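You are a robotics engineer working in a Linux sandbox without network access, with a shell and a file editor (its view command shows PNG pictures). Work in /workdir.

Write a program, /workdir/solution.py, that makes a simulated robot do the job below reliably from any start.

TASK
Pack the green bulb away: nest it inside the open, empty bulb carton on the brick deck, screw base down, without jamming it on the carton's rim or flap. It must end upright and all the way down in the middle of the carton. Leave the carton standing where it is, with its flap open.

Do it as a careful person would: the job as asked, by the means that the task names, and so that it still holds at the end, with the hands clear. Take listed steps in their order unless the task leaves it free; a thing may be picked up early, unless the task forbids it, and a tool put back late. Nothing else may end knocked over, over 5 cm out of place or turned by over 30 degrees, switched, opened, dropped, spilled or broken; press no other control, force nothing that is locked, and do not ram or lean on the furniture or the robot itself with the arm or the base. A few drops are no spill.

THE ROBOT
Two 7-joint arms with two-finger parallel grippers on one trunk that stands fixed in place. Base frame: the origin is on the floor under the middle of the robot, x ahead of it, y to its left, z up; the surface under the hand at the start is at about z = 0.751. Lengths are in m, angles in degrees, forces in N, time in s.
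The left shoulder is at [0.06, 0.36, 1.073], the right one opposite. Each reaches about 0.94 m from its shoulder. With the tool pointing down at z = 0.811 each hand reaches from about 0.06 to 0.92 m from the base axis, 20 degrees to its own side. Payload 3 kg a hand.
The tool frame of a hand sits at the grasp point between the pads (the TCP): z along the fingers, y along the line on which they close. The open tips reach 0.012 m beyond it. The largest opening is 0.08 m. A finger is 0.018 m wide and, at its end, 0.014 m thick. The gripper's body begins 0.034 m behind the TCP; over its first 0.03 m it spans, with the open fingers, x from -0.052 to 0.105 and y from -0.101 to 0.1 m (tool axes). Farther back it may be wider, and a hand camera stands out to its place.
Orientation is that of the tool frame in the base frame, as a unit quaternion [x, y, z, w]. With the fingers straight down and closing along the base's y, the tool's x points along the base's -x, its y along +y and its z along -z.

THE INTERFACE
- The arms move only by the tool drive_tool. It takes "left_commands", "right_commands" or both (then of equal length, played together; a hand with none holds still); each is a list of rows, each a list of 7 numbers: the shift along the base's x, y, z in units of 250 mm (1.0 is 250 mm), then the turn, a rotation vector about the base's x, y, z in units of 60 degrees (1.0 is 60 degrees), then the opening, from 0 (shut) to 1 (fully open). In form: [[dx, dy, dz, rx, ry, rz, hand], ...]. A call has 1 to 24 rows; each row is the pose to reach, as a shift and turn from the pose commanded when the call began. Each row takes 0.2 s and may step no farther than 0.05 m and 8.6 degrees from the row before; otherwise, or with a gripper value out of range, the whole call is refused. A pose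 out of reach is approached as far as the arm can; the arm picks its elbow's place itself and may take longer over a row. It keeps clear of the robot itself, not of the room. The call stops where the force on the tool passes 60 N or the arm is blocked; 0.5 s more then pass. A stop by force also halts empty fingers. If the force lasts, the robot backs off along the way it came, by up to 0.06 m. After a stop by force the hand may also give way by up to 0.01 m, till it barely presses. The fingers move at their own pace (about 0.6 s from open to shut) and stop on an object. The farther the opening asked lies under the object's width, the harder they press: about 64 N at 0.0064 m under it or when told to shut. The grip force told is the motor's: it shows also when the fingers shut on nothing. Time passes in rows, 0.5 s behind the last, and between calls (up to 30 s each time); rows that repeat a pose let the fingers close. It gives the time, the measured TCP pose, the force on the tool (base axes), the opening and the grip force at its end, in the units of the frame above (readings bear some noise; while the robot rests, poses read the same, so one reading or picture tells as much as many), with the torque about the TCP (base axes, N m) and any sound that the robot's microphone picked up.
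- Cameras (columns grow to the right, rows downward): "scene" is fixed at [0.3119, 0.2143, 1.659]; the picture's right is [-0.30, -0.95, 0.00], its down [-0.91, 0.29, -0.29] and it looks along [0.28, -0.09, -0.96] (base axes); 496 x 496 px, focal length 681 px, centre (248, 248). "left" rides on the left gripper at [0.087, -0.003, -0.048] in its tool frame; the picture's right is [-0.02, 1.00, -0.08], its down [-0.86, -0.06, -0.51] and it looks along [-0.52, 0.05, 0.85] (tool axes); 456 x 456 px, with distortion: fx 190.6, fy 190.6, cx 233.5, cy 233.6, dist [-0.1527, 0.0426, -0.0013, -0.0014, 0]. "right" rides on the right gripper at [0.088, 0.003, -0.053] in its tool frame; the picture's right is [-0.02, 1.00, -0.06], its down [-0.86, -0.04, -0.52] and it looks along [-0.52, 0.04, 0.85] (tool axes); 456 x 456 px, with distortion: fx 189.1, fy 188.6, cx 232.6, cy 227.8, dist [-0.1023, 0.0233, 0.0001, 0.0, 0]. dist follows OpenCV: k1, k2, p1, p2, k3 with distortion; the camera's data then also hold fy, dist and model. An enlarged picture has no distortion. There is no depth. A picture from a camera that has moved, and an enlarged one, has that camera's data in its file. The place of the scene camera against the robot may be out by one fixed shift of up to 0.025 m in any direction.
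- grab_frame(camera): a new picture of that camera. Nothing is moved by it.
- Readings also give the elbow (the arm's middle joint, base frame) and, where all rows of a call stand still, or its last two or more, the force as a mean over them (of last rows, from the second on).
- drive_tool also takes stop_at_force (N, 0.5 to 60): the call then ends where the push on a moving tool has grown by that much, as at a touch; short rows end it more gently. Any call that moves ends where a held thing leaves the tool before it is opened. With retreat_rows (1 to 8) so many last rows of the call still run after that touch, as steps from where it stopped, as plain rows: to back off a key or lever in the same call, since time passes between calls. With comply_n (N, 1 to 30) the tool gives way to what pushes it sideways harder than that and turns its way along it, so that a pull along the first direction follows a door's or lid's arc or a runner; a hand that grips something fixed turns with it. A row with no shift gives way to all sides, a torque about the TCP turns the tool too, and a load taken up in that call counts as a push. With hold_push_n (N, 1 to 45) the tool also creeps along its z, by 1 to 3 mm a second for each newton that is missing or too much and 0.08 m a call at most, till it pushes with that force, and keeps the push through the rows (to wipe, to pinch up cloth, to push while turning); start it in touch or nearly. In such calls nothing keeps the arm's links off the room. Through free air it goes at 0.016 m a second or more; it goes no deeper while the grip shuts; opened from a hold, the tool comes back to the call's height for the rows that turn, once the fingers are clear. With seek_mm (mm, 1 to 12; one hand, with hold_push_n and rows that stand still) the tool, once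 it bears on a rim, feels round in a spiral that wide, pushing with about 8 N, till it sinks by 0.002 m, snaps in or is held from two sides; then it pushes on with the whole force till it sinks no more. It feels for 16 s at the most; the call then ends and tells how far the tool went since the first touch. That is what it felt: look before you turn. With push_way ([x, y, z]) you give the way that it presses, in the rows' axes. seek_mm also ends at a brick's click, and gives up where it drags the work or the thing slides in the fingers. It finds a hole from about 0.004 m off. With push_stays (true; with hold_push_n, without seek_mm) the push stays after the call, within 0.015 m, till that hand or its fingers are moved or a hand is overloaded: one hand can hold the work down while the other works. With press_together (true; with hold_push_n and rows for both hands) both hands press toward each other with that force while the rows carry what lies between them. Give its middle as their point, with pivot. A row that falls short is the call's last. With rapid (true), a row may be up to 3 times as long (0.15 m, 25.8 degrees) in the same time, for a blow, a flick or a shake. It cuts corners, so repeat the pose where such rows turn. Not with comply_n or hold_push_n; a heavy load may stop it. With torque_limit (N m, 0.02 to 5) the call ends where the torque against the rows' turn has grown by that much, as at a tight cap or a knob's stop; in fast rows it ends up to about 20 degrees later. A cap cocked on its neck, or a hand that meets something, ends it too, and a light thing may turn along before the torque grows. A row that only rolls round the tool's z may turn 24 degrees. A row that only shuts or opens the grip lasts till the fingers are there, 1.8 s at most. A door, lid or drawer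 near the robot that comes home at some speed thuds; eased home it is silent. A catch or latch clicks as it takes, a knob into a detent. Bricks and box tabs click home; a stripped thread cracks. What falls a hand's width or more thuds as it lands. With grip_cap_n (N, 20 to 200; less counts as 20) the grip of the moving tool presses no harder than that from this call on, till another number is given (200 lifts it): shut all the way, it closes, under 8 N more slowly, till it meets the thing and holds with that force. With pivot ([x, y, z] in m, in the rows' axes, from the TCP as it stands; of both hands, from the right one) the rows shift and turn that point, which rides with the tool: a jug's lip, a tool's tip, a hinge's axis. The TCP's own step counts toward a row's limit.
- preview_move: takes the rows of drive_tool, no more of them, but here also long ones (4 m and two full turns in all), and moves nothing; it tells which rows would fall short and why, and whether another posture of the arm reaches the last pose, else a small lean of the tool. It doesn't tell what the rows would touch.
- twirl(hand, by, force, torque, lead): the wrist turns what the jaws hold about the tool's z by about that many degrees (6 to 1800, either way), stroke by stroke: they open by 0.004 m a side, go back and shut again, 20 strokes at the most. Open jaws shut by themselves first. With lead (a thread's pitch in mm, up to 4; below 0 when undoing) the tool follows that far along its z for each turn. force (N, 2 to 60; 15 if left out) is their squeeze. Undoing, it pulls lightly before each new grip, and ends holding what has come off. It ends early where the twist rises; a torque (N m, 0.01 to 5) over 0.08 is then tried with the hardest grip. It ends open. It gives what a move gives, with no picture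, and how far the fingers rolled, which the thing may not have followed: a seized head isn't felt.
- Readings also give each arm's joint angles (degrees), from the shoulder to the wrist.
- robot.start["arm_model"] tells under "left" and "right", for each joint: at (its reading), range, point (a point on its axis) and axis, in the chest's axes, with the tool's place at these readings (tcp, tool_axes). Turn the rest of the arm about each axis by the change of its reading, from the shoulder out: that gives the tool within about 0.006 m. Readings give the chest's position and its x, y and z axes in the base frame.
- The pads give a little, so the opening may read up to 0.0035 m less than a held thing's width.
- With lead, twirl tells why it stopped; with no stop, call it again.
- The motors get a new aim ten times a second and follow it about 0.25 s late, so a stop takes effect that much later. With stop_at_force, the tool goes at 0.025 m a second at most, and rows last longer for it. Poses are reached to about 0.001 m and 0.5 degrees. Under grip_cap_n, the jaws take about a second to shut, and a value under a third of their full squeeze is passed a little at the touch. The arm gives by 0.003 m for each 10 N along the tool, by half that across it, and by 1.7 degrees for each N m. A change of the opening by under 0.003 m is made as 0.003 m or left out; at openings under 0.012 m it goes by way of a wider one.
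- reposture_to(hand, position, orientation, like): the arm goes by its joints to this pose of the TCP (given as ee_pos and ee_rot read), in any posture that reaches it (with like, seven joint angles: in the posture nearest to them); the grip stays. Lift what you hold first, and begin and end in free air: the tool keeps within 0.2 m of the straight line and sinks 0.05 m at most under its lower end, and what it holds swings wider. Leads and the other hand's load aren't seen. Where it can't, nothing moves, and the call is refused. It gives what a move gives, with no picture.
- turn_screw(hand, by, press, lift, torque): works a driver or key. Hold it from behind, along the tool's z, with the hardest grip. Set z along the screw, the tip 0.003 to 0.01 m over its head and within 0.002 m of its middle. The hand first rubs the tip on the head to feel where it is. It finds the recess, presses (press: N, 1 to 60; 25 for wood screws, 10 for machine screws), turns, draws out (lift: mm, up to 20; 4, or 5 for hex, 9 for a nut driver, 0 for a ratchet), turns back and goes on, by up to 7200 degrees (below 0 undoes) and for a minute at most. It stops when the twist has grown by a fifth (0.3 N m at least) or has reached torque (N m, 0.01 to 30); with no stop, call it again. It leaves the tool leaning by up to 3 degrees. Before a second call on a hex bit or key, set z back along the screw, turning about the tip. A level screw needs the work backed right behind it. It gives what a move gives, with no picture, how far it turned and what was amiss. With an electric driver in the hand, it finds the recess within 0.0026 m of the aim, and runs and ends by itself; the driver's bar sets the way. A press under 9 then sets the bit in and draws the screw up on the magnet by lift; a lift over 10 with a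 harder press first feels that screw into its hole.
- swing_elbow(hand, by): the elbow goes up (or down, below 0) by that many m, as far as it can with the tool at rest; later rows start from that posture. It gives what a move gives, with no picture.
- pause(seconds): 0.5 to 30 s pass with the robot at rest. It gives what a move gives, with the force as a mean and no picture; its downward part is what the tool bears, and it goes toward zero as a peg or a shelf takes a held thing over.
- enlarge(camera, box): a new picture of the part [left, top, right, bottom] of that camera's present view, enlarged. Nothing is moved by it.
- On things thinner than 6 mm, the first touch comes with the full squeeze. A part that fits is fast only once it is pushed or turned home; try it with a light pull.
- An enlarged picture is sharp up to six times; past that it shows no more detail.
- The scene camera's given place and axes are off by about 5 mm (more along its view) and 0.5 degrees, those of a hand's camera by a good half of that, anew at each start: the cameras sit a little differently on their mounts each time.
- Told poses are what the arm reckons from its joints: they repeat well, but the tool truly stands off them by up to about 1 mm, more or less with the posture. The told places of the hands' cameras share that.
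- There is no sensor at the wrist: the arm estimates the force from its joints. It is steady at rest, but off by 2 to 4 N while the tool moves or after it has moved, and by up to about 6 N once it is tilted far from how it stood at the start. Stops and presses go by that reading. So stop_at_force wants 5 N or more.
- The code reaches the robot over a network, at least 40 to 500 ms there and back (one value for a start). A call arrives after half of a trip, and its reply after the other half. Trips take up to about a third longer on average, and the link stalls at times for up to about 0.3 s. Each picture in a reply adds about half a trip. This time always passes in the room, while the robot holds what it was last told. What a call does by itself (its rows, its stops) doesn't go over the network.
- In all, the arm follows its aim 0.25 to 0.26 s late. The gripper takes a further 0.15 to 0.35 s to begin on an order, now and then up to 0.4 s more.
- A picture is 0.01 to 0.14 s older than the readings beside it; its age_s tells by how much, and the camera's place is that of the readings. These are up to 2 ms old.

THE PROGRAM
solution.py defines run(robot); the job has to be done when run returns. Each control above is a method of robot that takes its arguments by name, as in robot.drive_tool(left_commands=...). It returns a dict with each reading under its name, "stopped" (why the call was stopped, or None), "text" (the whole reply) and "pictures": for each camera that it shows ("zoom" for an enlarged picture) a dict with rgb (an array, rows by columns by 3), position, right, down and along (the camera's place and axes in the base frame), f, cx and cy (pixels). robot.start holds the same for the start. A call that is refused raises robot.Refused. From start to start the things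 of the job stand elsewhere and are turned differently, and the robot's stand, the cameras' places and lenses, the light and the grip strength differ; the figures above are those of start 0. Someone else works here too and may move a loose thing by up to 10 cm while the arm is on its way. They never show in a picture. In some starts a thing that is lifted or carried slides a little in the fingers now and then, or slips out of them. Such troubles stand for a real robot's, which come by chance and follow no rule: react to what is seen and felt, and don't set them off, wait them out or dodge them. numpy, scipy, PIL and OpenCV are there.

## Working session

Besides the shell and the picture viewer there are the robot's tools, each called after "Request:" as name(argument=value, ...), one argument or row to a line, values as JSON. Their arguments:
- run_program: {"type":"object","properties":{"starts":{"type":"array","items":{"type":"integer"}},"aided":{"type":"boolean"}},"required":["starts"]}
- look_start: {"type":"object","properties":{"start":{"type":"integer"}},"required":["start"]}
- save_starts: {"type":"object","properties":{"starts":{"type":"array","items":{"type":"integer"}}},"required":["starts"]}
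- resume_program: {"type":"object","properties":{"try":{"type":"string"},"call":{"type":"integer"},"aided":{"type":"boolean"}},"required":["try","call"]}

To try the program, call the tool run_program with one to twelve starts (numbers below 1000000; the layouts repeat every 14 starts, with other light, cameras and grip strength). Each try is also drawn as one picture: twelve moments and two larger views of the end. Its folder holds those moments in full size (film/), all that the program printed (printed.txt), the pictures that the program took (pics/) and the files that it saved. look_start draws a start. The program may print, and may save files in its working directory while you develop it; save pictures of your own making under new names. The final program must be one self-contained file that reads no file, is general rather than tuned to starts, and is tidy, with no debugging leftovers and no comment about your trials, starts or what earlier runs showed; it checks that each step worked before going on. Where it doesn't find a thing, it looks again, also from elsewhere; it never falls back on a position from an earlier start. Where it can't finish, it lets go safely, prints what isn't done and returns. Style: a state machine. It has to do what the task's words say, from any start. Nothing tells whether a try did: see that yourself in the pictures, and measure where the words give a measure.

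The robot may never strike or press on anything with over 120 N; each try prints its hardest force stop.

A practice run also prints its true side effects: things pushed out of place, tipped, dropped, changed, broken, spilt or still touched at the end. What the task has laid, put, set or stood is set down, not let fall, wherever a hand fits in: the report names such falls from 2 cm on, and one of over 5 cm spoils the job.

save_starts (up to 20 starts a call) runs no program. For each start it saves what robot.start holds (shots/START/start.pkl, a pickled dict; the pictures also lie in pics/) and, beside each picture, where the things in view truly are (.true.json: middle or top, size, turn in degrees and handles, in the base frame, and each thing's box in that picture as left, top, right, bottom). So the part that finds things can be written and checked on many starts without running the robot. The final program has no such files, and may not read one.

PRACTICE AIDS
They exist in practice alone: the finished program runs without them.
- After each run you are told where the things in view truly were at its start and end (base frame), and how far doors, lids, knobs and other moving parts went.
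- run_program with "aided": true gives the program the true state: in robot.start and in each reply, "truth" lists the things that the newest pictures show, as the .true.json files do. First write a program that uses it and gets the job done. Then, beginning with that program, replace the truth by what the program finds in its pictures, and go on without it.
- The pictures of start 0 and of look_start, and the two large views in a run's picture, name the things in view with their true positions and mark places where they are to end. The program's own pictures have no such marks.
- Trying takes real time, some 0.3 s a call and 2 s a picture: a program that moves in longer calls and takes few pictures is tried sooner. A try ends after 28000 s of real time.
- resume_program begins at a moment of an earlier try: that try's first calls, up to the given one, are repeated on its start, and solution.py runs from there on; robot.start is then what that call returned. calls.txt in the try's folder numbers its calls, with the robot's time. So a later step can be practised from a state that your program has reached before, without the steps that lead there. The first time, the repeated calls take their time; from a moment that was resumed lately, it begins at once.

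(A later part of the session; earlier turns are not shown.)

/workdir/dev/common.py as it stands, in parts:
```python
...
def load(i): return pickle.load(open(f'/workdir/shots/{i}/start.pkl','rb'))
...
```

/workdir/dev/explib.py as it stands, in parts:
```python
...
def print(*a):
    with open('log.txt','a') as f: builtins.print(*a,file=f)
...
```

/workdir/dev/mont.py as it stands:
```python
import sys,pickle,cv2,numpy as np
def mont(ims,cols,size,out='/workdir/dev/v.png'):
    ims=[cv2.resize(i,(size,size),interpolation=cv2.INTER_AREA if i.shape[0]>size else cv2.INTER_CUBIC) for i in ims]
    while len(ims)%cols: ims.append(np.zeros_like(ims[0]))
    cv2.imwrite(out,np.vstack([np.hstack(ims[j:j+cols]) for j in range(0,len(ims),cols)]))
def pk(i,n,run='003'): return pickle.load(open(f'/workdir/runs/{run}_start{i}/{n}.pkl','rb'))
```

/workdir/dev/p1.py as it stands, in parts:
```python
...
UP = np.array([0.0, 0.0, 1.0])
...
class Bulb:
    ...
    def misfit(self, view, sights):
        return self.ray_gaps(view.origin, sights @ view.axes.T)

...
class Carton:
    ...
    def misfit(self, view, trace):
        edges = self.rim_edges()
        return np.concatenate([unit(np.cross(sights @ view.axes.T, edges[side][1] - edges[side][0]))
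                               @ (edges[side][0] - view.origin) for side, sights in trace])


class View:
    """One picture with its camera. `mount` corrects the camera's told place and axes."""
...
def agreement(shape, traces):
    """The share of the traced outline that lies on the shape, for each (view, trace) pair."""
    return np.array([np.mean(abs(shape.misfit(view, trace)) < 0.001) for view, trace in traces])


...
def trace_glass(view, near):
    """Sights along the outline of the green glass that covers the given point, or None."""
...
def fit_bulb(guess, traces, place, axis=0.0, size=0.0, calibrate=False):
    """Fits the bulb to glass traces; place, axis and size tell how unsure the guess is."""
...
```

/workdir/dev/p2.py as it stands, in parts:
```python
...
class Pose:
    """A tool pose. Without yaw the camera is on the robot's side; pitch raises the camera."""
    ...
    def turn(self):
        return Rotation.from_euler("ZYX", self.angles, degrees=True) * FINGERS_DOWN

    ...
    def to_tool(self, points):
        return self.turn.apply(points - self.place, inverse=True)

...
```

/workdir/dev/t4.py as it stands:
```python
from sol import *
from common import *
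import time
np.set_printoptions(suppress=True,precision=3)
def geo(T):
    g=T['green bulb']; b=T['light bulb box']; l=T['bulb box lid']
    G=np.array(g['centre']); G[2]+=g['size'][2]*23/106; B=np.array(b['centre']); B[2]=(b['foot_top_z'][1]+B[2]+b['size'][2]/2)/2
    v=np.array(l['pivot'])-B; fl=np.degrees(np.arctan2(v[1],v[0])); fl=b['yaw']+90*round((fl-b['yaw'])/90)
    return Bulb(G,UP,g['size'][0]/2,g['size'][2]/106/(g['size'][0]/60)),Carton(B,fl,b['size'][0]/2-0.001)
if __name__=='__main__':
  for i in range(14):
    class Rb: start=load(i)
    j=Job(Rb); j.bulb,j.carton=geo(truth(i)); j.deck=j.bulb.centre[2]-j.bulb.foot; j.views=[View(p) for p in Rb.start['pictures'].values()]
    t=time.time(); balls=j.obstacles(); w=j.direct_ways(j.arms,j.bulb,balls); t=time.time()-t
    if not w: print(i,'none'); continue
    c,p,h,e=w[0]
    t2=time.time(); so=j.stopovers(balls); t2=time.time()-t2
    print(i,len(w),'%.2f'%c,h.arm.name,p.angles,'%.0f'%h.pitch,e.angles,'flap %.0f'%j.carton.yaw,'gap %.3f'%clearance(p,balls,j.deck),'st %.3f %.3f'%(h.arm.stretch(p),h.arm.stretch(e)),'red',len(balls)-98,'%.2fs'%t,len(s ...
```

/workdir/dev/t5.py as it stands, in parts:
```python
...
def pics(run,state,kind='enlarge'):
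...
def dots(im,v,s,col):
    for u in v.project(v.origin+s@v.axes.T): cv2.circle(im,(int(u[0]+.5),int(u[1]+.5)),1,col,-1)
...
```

Request:
run_program(
  starts=[12,0,3,5,8,10],
  aided=true,
)

```text
start 12: the program ran to its end; ended at 163 s after 94 calls; force stops 0; side effects: none; picture: runs/009_start12/film.png
truly, at the start (base frame, m): green bulb middle [0.773, -0.175, 0.809], turned 80.0 degrees; light bulb box middle [0.655, 0.064, 0.813], turned -59.0 degrees; bulb box lid middle [0.712, 0.098, 0.888], turned to 150.0 degrees (shut 0.0, open 150.0); red bulb middle [0.675, -0.36, 0.809], turned -93.0 degrees
truly, at the end (base frame, m): green bulb middle [0.839, -0.191, 0.782], turned 162.0 degrees; light bulb box middle [0.655, 0.064, 0.813], turned -59.0 degrees; bulb box lid middle [0.712, 0.098, 0.888], turned to 150.0 degrees (shut 0.0, open 150.0); blackened bulb middle [0.705, 0.652, 0.847], turned -93.0 degrees; test clamp lid middle [0.695, 0.534, 0.794], turned to -0.0 degrees (shut 0.0, open 100.0); taped-off cord end middle [0.958, -0.016, 0.76], turned 99.0 degrees
truly, parts that move: bulb box lid turns from 0 (shut) to 150 (open) degrees: 150 at the start, 150 to 150 on the way, 150 at the end; test clamp lid turns from 0 (shut) to 100 (open) degrees: -0 at the start, -0 to -0 on the way, -0 at the end
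scenario topple [100]
Not done: the green bulb is not packed away, as no hand can take the bulb to the carton without hitting something.
FB MB FC MC FC MC FC MC P A G C FB MB MC P GU 163.1

start 0: the program ran to its end; ended at 182 s after 122 calls; force stops 0; side effects: none; picture: runs/009_start0/film.png
truly, at the start (base frame, m): green bulb middle [0.585, 0.119, 0.804], turned 22.0 degrees; light bulb box middle [0.59, 0.258, 0.808], turned -77.0 degrees; bulb box lid middle [0.655, 0.273, 0.882], turned to 150.0 degrees (shut 0.0, open 150.0); red bulb middle [0.635, -0.163, 0.804], turned -97.0 degrees
truly, at the end (base frame, m): green bulb middle [0.592, 0.259, 0.806], turned -7.0 degrees; light bulb box middle [0.59, 0.259, 0.808], turned -77.0 degrees; bulb box lid middle [0.655, 0.274, 0.882], turned to 149.8 degrees (shut 0.0, open 150.0); test clamp lid middle [0.69, 0.461, 0.788], turned to -0.0 degrees (shut 0.0, open 100.0)
truly, parts that move: bulb box lid turns from 0 (shut) to 150 (open) degrees: 150 at the start, 149.8 to 150 on the way, 149.8 at the end; test clamp lid turns from 0 (shut) to 100 (open) degrees: -0 at the start, -0 to -0 on the way, -0 at the end
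scenario topple [0]
Done: the green bulb is down in the middle of the carton.
FB MB FC MC P A G C FB MB MC P A G SD MB MC P A G C N R V 182.3

start 3: the program ran to its end; ended at 223 s after 127 calls; force stops 0; side effects: none; picture: runs/009_start3/film.png
truly, at the start (base frame, m): green bulb middle [0.719, -0.047, 0.894], turned 7.0 degrees; light bulb box middle [0.767, 0.165, 0.898], turned -106.0 degrees; red bulb middle [0.652, -0.204, 0.894], turned -88.0 degrees; bulb box lid middle [0.83, 0.146, 0.978], turned to 150.0 degrees (shut 0.0, open 150.0); test clamp lid middle [0.67, 0.579, 0.877], turned to -0.0 degrees (shut 0.0, open 100.0)
truly, at the end (base frame, m): green bulb middle [0.766, 0.165, 0.896], turned -31.0 degrees; light bulb box middle [0.767, 0.165, 0.898], turned -106.0 degrees; bulb box lid middle [0.83, 0.146, 0.978], turned to 150.0 degrees (shut 0.0, open 150.0); taped-off cord end middle [0.982, 0.04, 0.841], turned -79.0 degrees; long red wire middle [1.116, 0.111, 0.85]; red bulb middle [0.652, -0.204, 0.894], turned -88.0 degrees
truly, parts that move: bulb box lid turns from 0 (shut) to 150 (open) degrees: 150 at the start, 150 to 150 on the way, 150 at the end; test clamp lid turns from 0 (shut) to 100 (open) degrees: -0 at the start, -0 to -0 on the way, -0 at the end
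scenario topple [200]
Done: the green bulb is down in the middle of the carton.
FB MB FC MC P A G C FB MB MC P A G SD MB MC P A G C N R V 222.6

start 5: the program ran to its end; ended at 94 s after 73 calls; force stops 0; side effects: green bulb broken; green bulb was dropped, not set down; picture: runs/009_start5/film.png
truly, at the start (base frame, m): green bulb middle [0.571, -0.112, 0.797], turned -173.0 degrees; light bulb box middle [0.682, -0.039, 0.801], turned -163.0 degrees; bulb box lid middle [0.702, -0.102, 0.874], turned to 150.0 degrees (shut 0.0, open 150.0); red bulb middle [0.699, -0.269, 0.797], turned -85.0 degrees
truly, at the end (base frame, m): green bulb middle [7.742, -1.557, -59.988], turned -1.0 degrees; light bulb box middle [0.682, -0.039, 0.801], turned -163.0 degrees; red bulb middle [0.699, -0.269, 0.797], turned -85.0 degrees; bulb box lid middle [0.702, -0.102, 0.874], turned to 150.0 degrees (shut 0.0, open 150.0)
truly, parts that move: bulb box lid turns from 0 (shut) to 150 (open) degrees: 150 at the start, 150 to 150 on the way, 150 at the end; test clamp lid turns from 0 (shut) to 100 (open) degrees: -0 at the start, -0 to -0 on the way, -0 at the end
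scenario topple [300]
Not done: the green bulb is not packed away, as the green bulb is nowhere to be seen.
FB MB FC MC P A G C FB GU 94.3

start 8: the program ran to its end; ended at 108 s after 62 calls; force stops 0; side effects: none; picture: runs/009_start8/film.png
truly, at the start (base frame, m): green bulb middle [0.685, -0.034, 0.838], turned -25.0 degrees; light bulb box middle [0.668, 0.064, 0.842], turned -91.0 degrees; red bulb middle [0.623, -0.184, 0.838], turned -96.0 degrees; bulb box lid middle [0.727, 0.063, 0.916], turned to 150.0 degrees (shut 0.0, open 150.0)
truly, at the end (base frame, m): green bulb middle [0.713, -0.045, 0.807], turned 37.0 degrees; light bulb box middle [0.668, 0.064, 0.842], turned -91.0 degrees; bulb box lid middle [0.727, 0.063, 0.916], turned to 150.0 degrees (shut 0.0, open 150.0); red bulb middle [0.623, -0.184, 0.838], turned -96.0 degrees; blackened bulb middle [0.675, 0.499, 0.876], turned -96.0 degrees; test clamp lid middle [0.661, 0.393, 0.822], turned to -0.0 degrees (shut 0.0, open 100.0); breaker switch middle [0.684, 0.663, 0.856], turned to -28.0 degrees (shut -28.0, open 28.0)
truly, parts that move: bulb box lid turns from 0 (shut) to 150 (open) degrees: 150 at the start, 150 to 150 on the way, 150 at the end; breaker switch turns from -28 (shut) to 28 (open) degrees: -28 at the start, -28 to -28 on the way, -28 at the end; test clamp lid turns from 0 (shut) to 100 (open) degrees: -0 at the start, -0 to -0 on the way, -0 at the end
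scenario topple [150]
Not done: the green bulb is not packed away, as no hand can take the bulb to the carton without hitting something.
FB MB FC MC P A G C FB MB MC P GU 107.8

start 10: the program ran to its end; ended at 87 s after 61 calls; force stops 0; side effects: none; picture: runs/009_start10/film.png
truly, at the start (base frame, m): green bulb middle [0.612, -0.02, 0.801], turned -47.0 degrees; light bulb box middle [0.733, -0.054, 0.805], turned 4.0 degrees; red bulb middle [0.715, -0.323, 0.801], turned -93.0 degrees; bulb box lid middle [0.729, 0.004, 0.876], turned to 150.0 degrees (shut 0.0, open 150.0); test clamp lid middle [0.703, 0.368, 0.786], turned to -0.0 degrees (shut 0.0, open 100.0); blackened bulb middle [0.713, 0.47, 0.838], turned -93.0 degrees
truly, at the end (base frame, m): green bulb middle [0.617, -0.04, 0.772], turned -36.0 degrees; light bulb box middle [0.733, -0.054, 0.805], turned 4.0 degrees; bulb box lid middle [0.729, 0.004, 0.876], turned to 150.0 degrees (shut 0.0, open 150.0); red bulb middle [0.715, -0.323, 0.801], turned -93.0 degrees; taped-off cord end middle [0.92, -0.129, 0.754], turned -40.0 degrees; long red wire middle [1.051, -0.081, 0.762]; blackened bulb middle [0.713, 0.47, 0.838], turned -93.0 degrees; thin blue wire middle [1.078, -0.024, 0.758]; breaker switch middle [0.716, 0.629, 0.818], turned to -28.0 degrees (shut -28.0, open 28.0)
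truly, parts that move: bulb box lid turns from 0 (shut) to 150 (open) degrees: 150 at the start, 150 to 150 on the way, 150 at the end; test clamp lid turns from 0 (shut) to 100 (open) degrees: -0 at the start, -0 to -0 on the way, -0 at the end; breaker switch turns from -28 (shut) to 28 (open) degrees: -28 at the start, -28 to -28 on the way, -28 at the end
scenario topple [60]
Not done: the green bulb is not packed away, as no hand can take the bulb to the carton without hitting something.
FB MB FC MC P A G C FB MB MC P GU 87.2
```

```bash
cd /workdir; sed -n '1,/STATE approach/p' runs/009_start12/log.txt | cut -c1-200 | sed 's/G \[.*//' ; for i in 8 10 12; do grep -- "-> MEASURE_CARTON\|-> PLAN" runs/009_start$i/log.txt | tail -2 | cut -c1-330; done; sed -n '/HOOK/,+5p' runs/009_start5/log.txt | cut -c1-250
```

```text
   0.0 STATE find_bulb
   0.0    #1 grab_frame {'camera': 'left'}
   0.0    #2 grab_frame {'camera': 'right'}
   0.0    #3 grab_frame {'camera': 'scene'}
   0.0   -> MEASURE_BULB cpu 0.1 [ 0.7736 -0.1778  0.8304]
   0.0 STATE measure_bulb
   4.6    #4 left 14 [0.4194, 0.5506, 1.0805] [ 0.  0. -0.] [1.5, -0.7, -0.2] 0.08 
   6.9    #5 right 8 [0.7655, -0.1797, 1.0908] [14. -4. -0.] [-0.7, 1.7, 1.2] 0.08 
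   6.9    #6 grab_frame {'camera': 'right'}
   8.7    #7 right 3 [0.7623, -0.1791, 1.0967] [14. -4. -0.] [0.4, 1.5, 0.7] 0.08 
   8.7    #8 enlarge {'camera': 'right', 'box': [187, 103, 286, 201]}
   8.7       fit Bulb d [-3.8 -1.  13.3] q [0.96] tilt 0.0
  10.8    #9 right 5 [0.7916, -0.1711, 1.0222] [15. -3.  0.] [1.0, 1.0, 0.9] 0.08 
  10.8    #10 enlarge {'camera': 'right', 'box': [167, 81, 305, 220]}
  10.8       fit Bulb d [ 0.1 -0.1 -4.2] q [0.99] tilt 0.0
  14.1    #11 right 11 [0.76, -0.2032, 1.0175] [ 75. -20.  -0.] [1.4, 1.2, 1.4] 0.08 
  14.1    #12 enlarge {'camera': 'right', 'box': [168, 84, 306, 221]}
  14.1       fit Bulb d [ 3.8 -5.2 -5.1] q [0.91] tilt 0.0
  19.2    #13 right 20 [0.7528, -0.1647, 1.0128] [-46. -20.   0.] [-0.4, -0.6, 1.8] 0.08 
  19.2    #14 enlarge {'camera': 'right', 'box': [167, 83, 305, 221]}
  19.2       fit Bulb d [-1.7 12.  -0.2] q [0.96] tilt 0.0
  19.2       fit Bulb d [ 4.4 -5.4 -5.3] q [0.92 0.96 1.   1.  ] tilt 0.0
  19.2       fit Bulb d [-0. -0.  0.] q [0.92 0.96 1.   0.99] tilt 0.0
  19.2   -> FIND_CARTON cpu 0.3 (Bulb(centre=array([ 0.7731, -0.1767,  0.8354]), axis=array([0., 0., 1.]), radius=np.float64(0.03143323461870132), stretch=np.float64(0.922365536026751)), array([-0.000
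  19.2 STATE find_carton
  19.2       cartons [(0.49, [0.652, 0.062], 30.0), (0.15, [0.652, 0.062], 300.0), (0.13, [0.652, 0.062], 120.0)]
  19.2       cartons [(0.17, [0.652, 0.056], 30.0), (0.01, [0.454, -0.286], 265.0), (0.01, [0.464, -0.218], 265.0)]
  19.2       cartons [(0.44, [0.652, 0.062], 30.0), (0.05, [0.652, 0.062], 300.0), (0.03, [0.488, -0.27], 0.0)]
  19.2       cartons [(0.05, [0.874, -0.084], 120.0), (0.04, [0.874, -0.084], 300.0), (0.03, [0.874, -0.084], 30.0)]
  19.2   -> MEASURE_CARTON cpu 2.4 Carton(centre=array([0.652 , 0.062 , 0.8725]), yaw=np.float64(30.0), half=np.float64(0.0333192286958234))
  19.2 STATE measure_carton
  27.3    #15 right 22 [0.6485, 0.06, 1.034] [92.  1. -0.] [1.2, 0.6, 1.6] 0.08 
  29.3    #16 right 6 [0.6267, 0.1053, 1.0388] [120.   5.   0.] [1.2, 1.7, 1.5] 0.08 
  29.3    #17 grab_frame {'camera': 'right'}
  29.3       cartons [(0.52, [0.654, 0.066], 30.0), (0.16, [0.654, 0.066], 120.0), (0.16, [0.654, 0.066], 300.0)]
  31.1    #18 right 3 [0.6292, 0.1086, 1.0388] [120.   5.  -0.] [1.3, 1.5, 0.5] 0.08 
  31.1    #19 enlarge {'camera': 'right', 'box': [178, 92, 296, 211]}
  33.6    #20 right 7 [0.6567, 0.0402, 1.0453] [ 96. -20.  -0.] [1.8, 1.9, 0.4] 0.08 
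  33.6    #21 enlarge {'camera': 'right', 'box': [178, 90, 296, 209]}
  38.8    #22 right 20 [0.6314, 0.0771, 1.0435] [-25. -20.  -0.] [0.2, 0.5, -0.9] 0.08 
  38.8    #23 enlarge {'camera': 'right', 'box': [177, 92, 296, 211]}
  38.8       fit Carton d [ 0.8 -1.8  0. ] q [1.] [4]
  38.8       fit Carton d [ 0.7 -1.2  1.2] q [0.5 1.  1. ] [4, 4, 4]
  38.8   -> FIND_CARTON cpu 0.3 (None, array([-0.0007,  0.0046,  0.003 ,  0.0104,  0.0011, -0.0005]))
  38.8 STATE find_carton
  38.8    #24 grab_frame {'camera': 'left'}
  38.8    #25 grab_frame {'camera': 'right'}
  38.8    #26 grab_frame {'camera': 'scene'}
  38.8       cartons [(0.16, [0.648, 0.066], 30.0), (0.06, [0.62, 0.648], 90.0), (0.04, [0.618, 0.12], 125.0)]
  38.8       cartons [(0.35, [0.656, 0.062], 30.0), (0.14, [0.656, 0.062], 300.0), (0.09, [0.656, 0.062], 210.0)]
  38.8       cartons [(0.43, [0.652, 0.062], 30.0), (0.05, [0.632, 0.05], 30.0), (0.05, [0.652, 0.062], 300.0)]
  38.8   -> MEASURE_CARTON cpu 1.8 Carton(centre=array([0.652 , 0.062 , 0.8725]), yaw=np.float64(30.0), half=np.float64(0.0333192286958234))
  38.8 STATE measure_carton
  47.3    #27 right 22 [0.6275, 0.1041, 1.0381] [113.   4.   0.] [0.0, 1.5, 0.0] 0.08 
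  48.6    #28 right 3 [0.6272, 0.1048, 1.0393] [120.   5.  -0.] [1.0, 0.7, 0.3] 0.08 
  48.6    #29 grab_frame {'camera': 'right'}
  48.6       cartons [(0.52, [0.654, 0.066], 30.0), (0.17, [0.654, 0.066], 120.0), (0.15, [0.654, 0.066], 300.0)]
  50.5    #30 right 3 [0.6288, 0.1091, 1.0391] [120.   5.  -0.] [1.4, 0.9, 0.5] 0.08 
  50.5    #31 enlarge {'camera': 'right', 'box': [177, 91, 296, 210]}
  53.2    #32 right 8 [0.6563, 0.041, 1.0446] [ 95. -20.  -0.] [3.4, -0.4, 1.0] 0.08 
  53.2    #33 enlarge {'camera': 'right', 'box': [178, 90, 297, 209]}
  58.3    #34 right 20 [0.6313, 0.0757, 1.0439] [-25. -20.   0.] [-0.1, -0.2, 1.0] 0.08 
  58.3    #35 enlarge {'camera': 'right', 'box': [177, 91, 296, 210]}
  58.3       fit Carton d [ 0.6 -1.8  0. ] q [1.] [4]
  58.3       fit Carton d [ 0.7 -1.3  1.2] q [0.5 1.  1. ] [4, 4, 4]
  58.3   -> FIND_CARTON cpu 0.3 (None, array([-0.0007,  0.0046,  0.003 ,  0.0104,  0.0011, -0.0005]))
  58.3 STATE find_carton
  58.3    #36 grab_frame {'camera': 'left'}
  58.3    #37 grab_frame {'camera': 'right'}
  58.3    #38 grab_frame {'camera': 'scene'}
  58.3       cartons [(0.16, [0.648, 0.066], 30.0), (0.06, [0.62, 0.648], 90.0), (0.02, [0.62, 0.648], 180.0)]
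  58.3       cartons [(0.33, [0.656, 0.06], 30.0), (0.15, [0.656, 0.06], 300.0), (0.09, [0.656, 0.06], 210.0)]
  58.3       cartons [(0.44, [0.652, 0.062], 30.0), (0.05, [0.652, 0.062], 300.0), (0.05, [0.632, 0.05], 300.0)]
  66.2    #39 right 19 [0.4195, -0.5495, 1.0807] [0. 0. 0.] [1.6, 1.9, 2.5] 0.08 
  68.9    #40 left 10 [0.5599, 0.2973, 1.0955] [-7.  0.  0.] [0.4, 0.4, 0.9] 0.08 
  68.9    #41 grab_frame {'camera': 'left'}
  68.9    #42 grab_frame {'camera': 'scene'}
  68.9       cartons [(0.42, [0.652, 0.064], 30.0), (0.09, [0.636, 0.086], 120.0), (0.07, [0.9, 0.1], 150.0)]
  68.9       cartons [(0.45, [0.652, 0.062], 30.0), (0.03, [0.6, 0.45], 175.0), (0.03, [0.6, 0.434], 180.0)]
  73.1    #43 left 7 [0.7302, 0.3, 1.0954] [-5.  0. -0.] [0.4, -1.2, -0.1] 0.08 
  73.1    #44 grab_frame {'camera': 'left'}
  73.1    #45 grab_frame {'camera': 'scene'}
  73.1       cartons [(0.47, [0.652, 0.064], 30.0), (0.05, [0.644, 0.08], 30.0), (0.05, [0.868, 0.07], 120.0)]
  73.1       cartons [(0.45, [0.652, 0.062], 30.0), (0.03, [0.832, 0.456], 175.0), (0.03, [0.664, 0.474], 90.0)]
  73.1   -> MEASURE_CARTON cpu 4.3 Carton(centre=array([0.652 , 0.064 , 0.8725]), yaw=np.float64(30.0), half=np.float64(0.0333192286958234))
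  73.1 STATE measure_carton
  77.8    #46 left 10 [0.6775, 0.0212, 1.0397] [-60.   5.   0.] [2.5, -0.2, -0.3] 0.08 
  77.8    #47 grab_frame {'camera': 'left'}
  77.8       cartons [(0.46, [0.652, 0.064], 30.0), (0.18, [0.652, 0.064], 300.0), (0.17, [0.652, 0.064], 210.0)]
  77.8    #48 enlarge {'camera': 'left', 'box': [175, 111, 269, 205]}
  80.9    #49 left 8 [0.6503, 0.0886, 1.0436] [-87. -20.   0.] [0.1, -0.9, 0.2] 0.08 
  80.9    #50 enlarge {'camera': 'left', 'box': [175, 111, 269, 206]}
  86.0    #51 left 20 [0.631, 0.0499, 1.0439] [ 33. -20.  -0.] [-0.3, -1.2, 1.3] 0.08 
  86.0    #52 enlarge {'camera': 'left', 'box': [176, 111, 270, 206]}
  86.0       fit Carton d [1.4 1.  0. ] q [1.] [4]
  86.0       fit Carton d [ 1.5 -1.5 -2.5] q [1. 1. 1.] [4, 4, 4]
  86.0   -> PLAN cpu 0.3 (Carton(centre=array([0.6549, 0.0634, 0.87  ]), yaw=np.float64(31.001354613720398), half=np.float64(0.033504094221442314)), array([ 0.0006,  0.0013,  0.001 , -0.0001, -0.0002,
  86.0 STATE plan
  90.5    #53 left 16 [0.4195, 0.5512, 1.0813] [-0.  0. -0.] [1.6, -2.1, -0.1] 0.08 
  90.5    #54 preview every row is in reach
  90.5   -> APPROACH cpu 0.1 ('right', Pose(place=array([ 0.7731, -0.1767,  0.8454]), yaw=np.float64(30.0), pitch=0, roll=0.0), True, 'gap', np.float64(0.05417883447355168), [[0.671, -0.358, 0.835, 0.
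  90.5 STATE approach
  90.5   -> MEASURE_CARTON cpu 0.4 (Bulb(centre=array([ 0.6926, -0.0345,  0.8111]), axis=array([-0.8659,  0.449 ,  0.2204]), radius=np.float64(0.028780576802910286), stretch=np.float64(1.0566014921931735)), array([-0.0016,  0.001 ,  0.0023,  0.0008,  0.0034,  0.0014]))
 105.7   -> PLAN cpu 0.3 (Carton(centre=array([0.6671, 0.0643, 0.8997]), yaw=np.float64(-1.4811103255066977), half=np.float64(0.030005419901284015)), array([-0.0016,  0.001 ,  0.0023,  0.0008,  0.0034,  0.0014]))
  75.7   -> MEASURE_CARTON cpu 0.4 (Bulb(centre=array([ 0.6313, -0.0233,  0.7751]), axis=array([0.6108, 0.7574, 0.2308]), radius=np.float64(0.027750206523103862), stretch=np.float64(1.0474629349792166)), array([ 0.001 ,  0.0009, -0.0009, -0.0021, -0.0006, -0.001 ]))
  85.7   -> PLAN cpu 0.3 (Carton(centre=array([ 0.7347, -0.0541,  0.8592]), yaw=np.float64(94.20159005148106), half=np.float64(0.028870486959216162)), array([ 0.001 ,  0.0009, -0.0009, -0.0021, -0.0006, -0.001 ]))
 143.5   -> MEASURE_CARTON cpu 0.4 (Bulb(centre=array([ 0.8505, -0.1732,  0.7908]), axis=array([0.5312, 0.8153, 0.2305]), radius=np.float64(0.031241588956876648), stretch=np.float64(0.9386059127988414)), array([-0.0018,  0.0021,  0.0036,  0.0032,  0.0042,  0.0013]))
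 161.0   -> PLAN cpu 0.3 (Carton(centre=array([0.6556, 0.0629, 0.8727]), yaw=np.float64(30.88216604691301), half=np.float64(0.03273295937282971)), array([-0.0018,  0.0021,  0.0036,  0.0032,  0.0042,  0.0013]))
  44.4 HOOK carry
  46.0    #33 right 5 [0.5724, -0.114, 0.8454] [16.  5. 18.] [-1.3, -1.2, -1.0] 0.0609 G [0.567, -0.105, 0.813] rel [-0.1 -0.1 34.1] tilt 18 B [0.682, -0.039] 
  47.6    #34 right 5 [0.5724, -0.1141, 0.8307] [16.  4. 17.] [-0.9, 0.0, 1.1] 0.0609 G [0.567, -0.105, 0.799] rel [ 0.3  0.3 33.4] tilt 18 B [0.682, -0.039] 
  49.1    #35 right 4 [0.5723, -0.1141, 0.8307] [16.  4. 17.] [-1.0, 0.0, 0.0] 0.0689 G [7.742, -1.557, -59.988] rel [-11169.9 -21085.   56418.6] tilt 81 B [0.682, -0.039] EXTRA ['heard: crash']
  50.7    #36 right 5 [0.5722, -0.1145, 0.9113] [16.  4. 17.] [-0.8, -0.6, -1.5] 0.0689 G [7.742, -1.557, -59.988] rel [-11176.3 -21108.6  56495.4] tilt 81 B [0.682, -0.039] 
  54.5    #37 right 4 [0.5721, -0.1145, 0.9111] [16.  5. 17.] [-0.6, -0.7, -0.9] 0.0 G [7.742, -1.557, -59.988] rel [-11293.2 -21119.8  56467.7] tilt 81 B [0.682, -0.039] 
```

```bash
cd /workdir/dev; cat > t9.py <<'E'
from t5 import *
ims=[]
for run in ('008_start12','009_start12'):
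    P=pics(run,'measure_bulb')[:4]; traces=[]
    c=np.array([0.7731,-0.1767,0.833])
    for v,T,pose in P:
        s=trace_glass(v,c); traces.append((v,s))
    b,m=fit_bulb(Bulb(c,UP,0.03),traces,0.03,0,0.1,True); b,m=fit_bulb(b,traces,0.03,0,0.1,True)
    print(b,(m*1000).round(1),agreement(b,traces))
    for v,s in traces:
        im=np.uint8(v.rgb[:,:,::-1]).copy(); g=b.misfit(v,s); print((g*1000).round(1)[::3])
        dots(im,v,s[abs(g)<0.0005],(0,255,255)); dots(im,v,s[abs(g)>=0.0005],(0,0,255)); n=im.shape[0]; ims.append(im[n//5:-n//5,n//5:-n//5])
print(geo(T))
mont(ims,4,480)
E
python3 t9.py
```

```text
Bulb(centre=array([ 0.773, -0.177,  0.831]), axis=array([0., 0., 1.]), radius=np.float64(0.0320959977942618), stretch=np.float64(0.9261545268804561)) [-1.   1.2 -0.1  1.   0.6 -0.6] [0.967 0.978 0.967 0.978]
[ 0.3  0.2  0.1  0.   0.   0.1  0.1 -0.2  0.1 -0.  -0.  -0.1  2.5  0.6
  0.7  0.   0.2  0.2  0.  -0.1 -0.   0.1  0.2  0.   0.1  0.3  0.2 -1.
  0.1  0.2]
[ 0.3  0.3  0.3  0.3  0.2  0.   0.1 -0.5  0.2  0.  -0.  -0.   2.2  0.5
  0.5  0.  -0.  -0.8  0.1 -0.1 -0.   0.  -0.1 -0.   0.1  0.3 -0.5 -0.7
 -0.7 -0.9]
[-1.   0.1 -0.  -0.  -0.3 -0.2 -0.3 -0.1 -0.3 -0.4 -0.9 -0.5 -0.2 -0.
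 -0.1  0.1  0.3  0.2 -0.  -0.6 -1.2 -0.6 -0.4 -0.5 -0.5 -0.3  0.4  0.2
  0.3 -0.5]
[ 0.1 -0.1 -0.5  0.2 -0.4 -0.8  0.2 -0.7 -0.8  0.1  0.   0.3  0.1  0.4
 -0.4 -0.   0.1  0.1  0.1  0.  -0.4 -0.3  0.2  0.2  0.2  0.2 -0.1  0.1
  0.2 -0. ]
Bulb(centre=array([ 0.773, -0.177,  0.835]), axis=array([0., 0., 1.]), radius=np.float64(0.031433510222707524), stretch=np.float64(0.9222928221877055)) [-0.7  4.6  3.  10.4  1.1 -0.5] [0.922 0.956 1.    0.989]
[ 0.  -0.  -0.  -0.1 -0.1  0.1 -0.6 -0.2  0.2  0.2  0.3  0.3  2.8  0.9
  1.   0.6  0.4  0.4  0.3  0.2  0.2  0.2  0.1  0.1  0.   0.1  0.1 -1.3
 -0.   0. ]
[ 0.8  0.7  0.7  0.8  0.6  0.5  0.3  0.1  0.4  0.1  0.  -0.2 -0.2  0.3
 -0.6 -0.3 -0.5 -1.1 -0.4 -0.5 -0.4 -0.1 -0.2  0.   0.1  0.5 -0.2 -0.2
 -0.2  0.6]
[-0.1 -0.6  0.  -0.1 -0.1 -0.3 -0.2 -0.4 -0.2 -0.4 -0.3 -0.6 -0.2 -0.
 -0.  -0.2  0.1  0.3  0.3  0.2  0.3 -0.3 -0.3 -0.1 -0.3 -0.6 -0.1  0.3
  0.2  0.2]
[-0.2  0.2  0.2  0.1 -0.6 -0.7 -0.7 -0.7 -0.6 -0.7 -0.1  0.1  0.1  0.3
 -0.4 -0.2  0.  -0.1  0.2 -0.1  0.2 -0.2  0.2  0.1  0.2  0.1 -0.1 -0.1
  0.1  0.1]
(Bulb(centre=array([ 0.773, -0.175,  0.832]), axis=array([0., 0., 1.]), radius=0.0315, stretch=0.9433962264150944), Carton(centre=array([0.655, 0.064, 0.87 ]), yaw=31.0, half=0.034))
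```

View /workdir/dev/v.png

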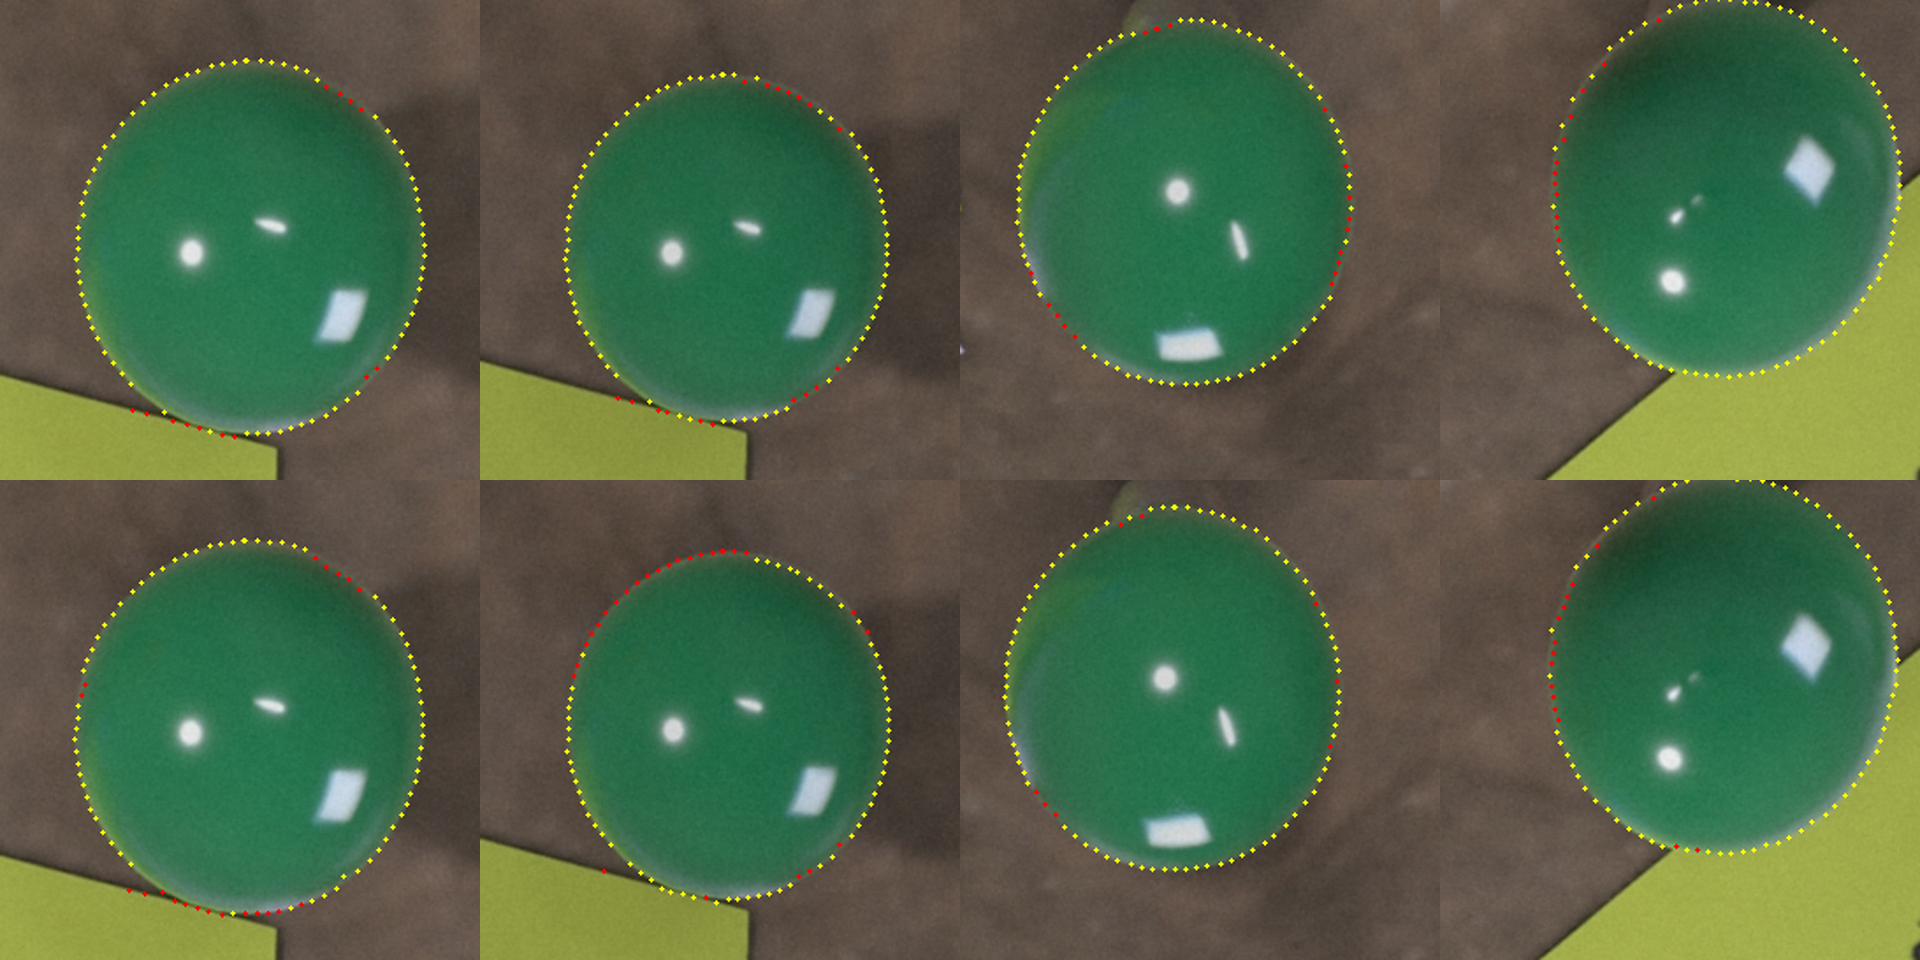

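```bash
cd /workdir/dev; cat > t11.py <<'E'
from t5 import *
for run in ('008_start12','009_start12','009_start3'):
    print(run)
    for f in sorted(glob.glob(f'/workdir/runs/{run}/p*.pkl'))[:19]:
        p,T,A=pickle.load(open(f,'rb')); v=View(p)
        n=min(A,key=lambda n:np.linalg.norm(A[n][0]-v.origin)); pose=Pose(A[n][0],*A[n][1])
        if np.linalg.norm(pose.place-v.origin)>0.2: continue
        ax=pose.turn.as_matrix().T@v.axes
        print(f[-8:-4],n,(pose.to_tool(v.origin)*1000).round(1),(ax[:,2]*1000).round(1),{k:p[k] for k in p if k in('age_s','f','cx','cy')},v.size)
E
python3 t11.py; ls ../runs/009_start12/pics | head; cat ../runs/009_start12/pics/$(ls ../runs/009_start12/pics | grep zoom.*json | sed -n 2p)
```

```text
008_start12
p001 left [ 87.3  -2.2 -50. ] [-577.7   30.   815.7] {'f': 168.6, 'cx': 232.6, 'cy': 224.6, 'age_s': 0.123} [456 456]
p002 right [ 86.1  -3.2 -51.4] [-574.   -32.2  818.3] {'f': 214.9, 'cx': 231.2, 'cy': 235.2, 'age_s': 0.13} [456 456]
p006 right [ 86.5  -3.4 -50.4] [-575.8  -33.5  816.9] {'f': 214.9, 'cx': 231.2, 'cy': 235.2, 'age_s': 0.124} [456 456]
p008 right [ 86.2  -3.1 -51.3] [-573.3  -31.3  818.8] {'f': 929.5, 'cx': 203.6, 'cy': 604.0, 'age_s': 0.127} [456 456]
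p010 right [ 86.2  -3.4 -50.7] [-574.5  -32.3  817.8] {'f': 646.8, 'cx': 212.1, 'cy': 498.5, 'age_s': 0.114} [456 456]
p012 right [ 86.2  -3.2 -50.9] [-573.4  -31.7  818.6] {'f': 651.8, 'cx': 208.6, 'cy': 498.8, 'age_s': 0.13} [456 456]
p014 right [ 86.1  -3.2 -51.3] [-574.6  -30.8  817.8] {'f': 652.6, 'cx': 215.4, 'cy': 498.9, 'age_s': 0.104} [456 456]
p017 right [ 86.3  -3.3 -51.6] [-574.   -33.3  818.2] {'f': 214.9, 'cx': 231.2, 'cy': 235.2, 'age_s': 0.127} [456 456]
p019 right [ 86.2  -3.4 -51.1] [-574.8  -32.3  817.6] {'f': 759.7, 'cx': 211.8, 'cy': 545.0, 'age_s': 0.102} [456 456]
p021 right [ 86.1  -3.  -50.8] [-573.8  -30.7  818.5] {'f': 759.1, 'cx': 200.0, 'cy': 544.9, 'age_s': 0.112} [456 456]
p023 right [ 86.2  -3.2 -50.8] [-574.3  -32.4  818. ] {'f': 759.7, 'cx': 211.8, 'cy': 545.0, 'age_s': 0.129} [456 456]
p026 right [ 86.6  -3.8 -50.9] [-573.3  -33.5  818.6] {'f': 735.5, 'cx': 199.7, 'cy': 358.0, 'age_s': 0.13} [456 456]
p028 right [ 86.4  -3.3 -51. ] [-573.9  -31.6  818.2] {'f': 501.6, 'cx': 197.5, 'cy': 196.4, 'age_s': 0.125} [456 456]
p030 right [ 86.1  -3.  -51.1] [-575.4  -34.6  817.2] {'f': 351.6, 'cx': 202.1, 'cy': 103.0, 'age_s': 0.099} [456 456]
p032 right [ 86.1  -3.1 -51.1] [-574.3  -32.7  818.1] {'f': 351.6, 'cx': 202.1, 'cy': 103.9, 'age_s': 0.11} [456 456]
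p042 left [ 86.7  -2.9 -49.7] [-577.6   32.3  815.6] {'f': 168.6, 'cx': 232.6, 'cy': 224.6, 'age_s': 0.129} [456 456]
p043 right [ 86.   -3.2 -51.1] [-574.2  -32.3  818. ] {'f': 214.9, 'cx': 231.2, 'cy': 235.2, 'age_s': 0.103} [456 456]
009_start12
p001 left [ 87.3  -2.2 -50. ] [-577.7   30.   815.7] {'f': 168.6, 'cx': 232.6, 'cy': 224.6, 'age_s': 0.123} [456 456]
p002 right [ 86.1  -3.2 -51.4] [-574.   -32.2  818.3] {'f': 214.9, 'cx': 231.2, 'cy': 235.2, 'age_s': 0.13} [456 456]
p006 right [ 86.4  -3.1 -50.7] [-575.6  -34.7  817. ] {'f': 214.9, 'cx': 231.2, 'cy': 235.2, 'age_s': 0.124} [456 456]
p008 right [ 85.8  -3.2 -50.8] [-574.9  -31.9  817.7] {'f': 929.5, 'cx': 203.6, 'cy': 604.0, 'age_s': 0.127} [456 456]
p010 right [ 86.3  -3.9 -51.8] [-570.2  -32.7  820.9] {'f': 646.4, 'cx': 212.2, 'cy': 501.6, 'age_s': 0.114} [456 456]
p012 right [ 86.1  -3.  -51. ] [-573.5  -30.9  818.6] {'f': 656.8, 'cx': 208.6, 'cy': 499.0, 'age_s': 0.106} [456 456]
p014 right [ 86.2  -3.  -51.4] [-575.5  -32.5  817.2] {'f': 652.2, 'cx': 212.2, 'cy': 498.9, 'age_s': 0.104} [456 456]
p017 right [ 86.4  -3.2 -51.4] [-574.1  -32.7  818.2] {'f': 214.9, 'cx': 231.2, 'cy': 235.2, 'age_s': 0.101} [456 456]
p019 right [ 86.3  -3.5 -51.2] [-574.3  -31.2  818.1] {'f': 760.8, 'cx': 205.9, 'cy': 541.7, 'age_s': 0.12} [456 456]
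p021 right [ 86.1  -3.1 -50.7] [-572.5  -30.3  819.4] {'f': 758.0, 'cx': 206.0, 'cy': 548.2, 'age_s': 0.122} [456 456]
p023 right [ 86.   -3.1 -51.3] [-574.6  -31.9  817.9] {'f': 760.8, 'cx': 207.8, 'cy': 541.7, 'age_s': 0.12} [456 456]
p024 left [ 87.   -3.3 -50.1] [-577.6   32.6  815.7] {'f': 168.6, 'cx': 232.6, 'cy': 224.6, 'age_s': 0.126} [456 456]
p025 right [ 85.9  -3.2 -51.4] [-574.4  -31.3  818. ] {'f': 214.9, 'cx': 231.2, 'cy': 235.2, 'age_s': 0.109} [456 456]
p029 right [ 86.1  -2.9 -51.1] [-574.8  -32.7  817.7] {'f': 214.9, 'cx': 231.2, 'cy': 235.2, 'age_s': 0.113} [456 456]
p031 right [ 86.3  -2.7 -50.9] [-575.3  -33.   817.4] {'f': 759.7, 'cx': 207.7, 'cy': 545.0, 'age_s': 0.119} [456 456]
p033 right [ 87.1  -3.2 -51.2] [-572.5  -30.6  819.4] {'f': 758.0, 'cx': 204.0, 'cy': 548.2, 'age_s': 0.114} [456 456]
p035 right [ 86.3  -3.  -50.8] [-574.8  -30.9  817.8] {'f': 759.7, 'cx': 207.7, 'cy': 545.0, 'age_s': 0.112} [456 456]
009_start3
p001 left [ 86.2   0.3 -48.4] [-508.    30.3  860.8] {'f': 209.5, 'cx': 236.6, 'cy': 216.2, 'age_s': 0.042} [456 456]
p002 right [ 91.3   3.9 -48.7] [-500.9  -48.7  864.1] {'f': 219.3, 'cx': 220.5, 'cy': 231.8, 'age_s': 0.031} [456 456]
p006 right [ 91.5   4.3 -48.2] [-502.2  -47.4  863.5] {'f': 219.3, 'cx': 220.5, 'cy': 231.8, 'age_s': 0.045} [456 456]
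p007 right [ 91.4   4.2 -48.2] [-502.6  -47.6  863.2] {'f': 967.2, 'cx': 178.3, 'cy': 499.2, 'age_s': 0.03} [456 456]
p009 right [ 91.4   4.2 -48. ] [-501.2  -47.   864.1] {'f': 677.3, 'cx': 198.7, 'cy': 425.3, 'age_s': 0.032} [456 456]
p011 right [ 91.    3.9 -48.7] [-502.   -47.7  863.5] {'f': 682.6, 'cx': 200.0, 'cy': 423.5, 'age_s': 0.041} [456 456]
p013 right [ 91.4   4.  -48.6] [-501.8  -47.4  863.6] {'f': 683.1, 'cx': 203.3, 'cy': 423.5, 'age_s': 0.026} [456 456]
p016 left [ 86.4   0.2 -47.9] [-509.8   30.5  859.8] {'f': 209.5, 'cx': 236.6, 'cy': 216.2, 'age_s': 0.045} [456 456]
p018 left [ 85.9   1.1 -48.9] [-508.    30.2  860.9] {'f': 786.6, 'cx': 265.7, 'cy': 475.3, 'age_s': 0.036} [456 456]
p020 left [ 86.7   0.8 -48. ] [-508.5   29.7  860.5] {'f': 792.6, 'cx': 276.0, 'cy': 479.3, 'age_s': 0.022} [456 456]
p022 left [ 85.8   1.  -48.8] [-507.9   30.2  860.9] {'f': 790.2, 'cx': 269.7, 'cy': 482.6, 'age_s': 0.024} [456 456]
p025 left [ 86.2   0.5 -48.4] [-507.4   29.4  861.1] {'f': 739.9, 'cx': 263.0, 'cy': 287.6, 'age_s': 0.048} [456 456]
p027 left [ 86.4   0.2 -48.1] [-509.3   30.4  860. ] {'f': 487.6, 'cx': 244.3, 'cy': 148.2, 'age_s': 0.044} [456 456]
p029 left [ 86.3   0.4 -48.2] [-507.6   30.1  861.1] {'f': 319.3, 'cx': 230.6, 'cy': 57.8, 'age_s': 0.028} [456 456]
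p031 left [ 86.5   0.4 -48.2] [-508.5   28.6  860.5] {'f': 321.6, 'cx': 231.4, 'cy': 55.0, 'age_s': 0.028} [456 456]
p041 left [ 86.5   0.7 -48.2] [-508.1   29.9  860.8] {'f': 209.5, 'cx': 236.6, 'cy': 216.2, 'age_s': 0.031} [456 456]
p042 right [ 91.4   5.1 -48.5] [-501.   -49.9  864.1] {'f': 219.3, 'cx': 220.5, 'cy': 231.8, 'age_s': 0.02} [456 456]
000_left.json
000_left.png
000_right.json
000_right.png
000_scene.json
000_scene.png
001_left.json
001_left.png
002_right.json
002_right.png
{"position": [0.7064, -0.1975, 1.069], "right": [-0.2024, 0.9793, 0.0015], "down": [0.7712, 0.1584, 0.6166], "along": [0.6037, 0.1259, -0.7873], "f": 646.4, "cx": 212.2, "cy": 501.6, "age_s": 0.114}
```

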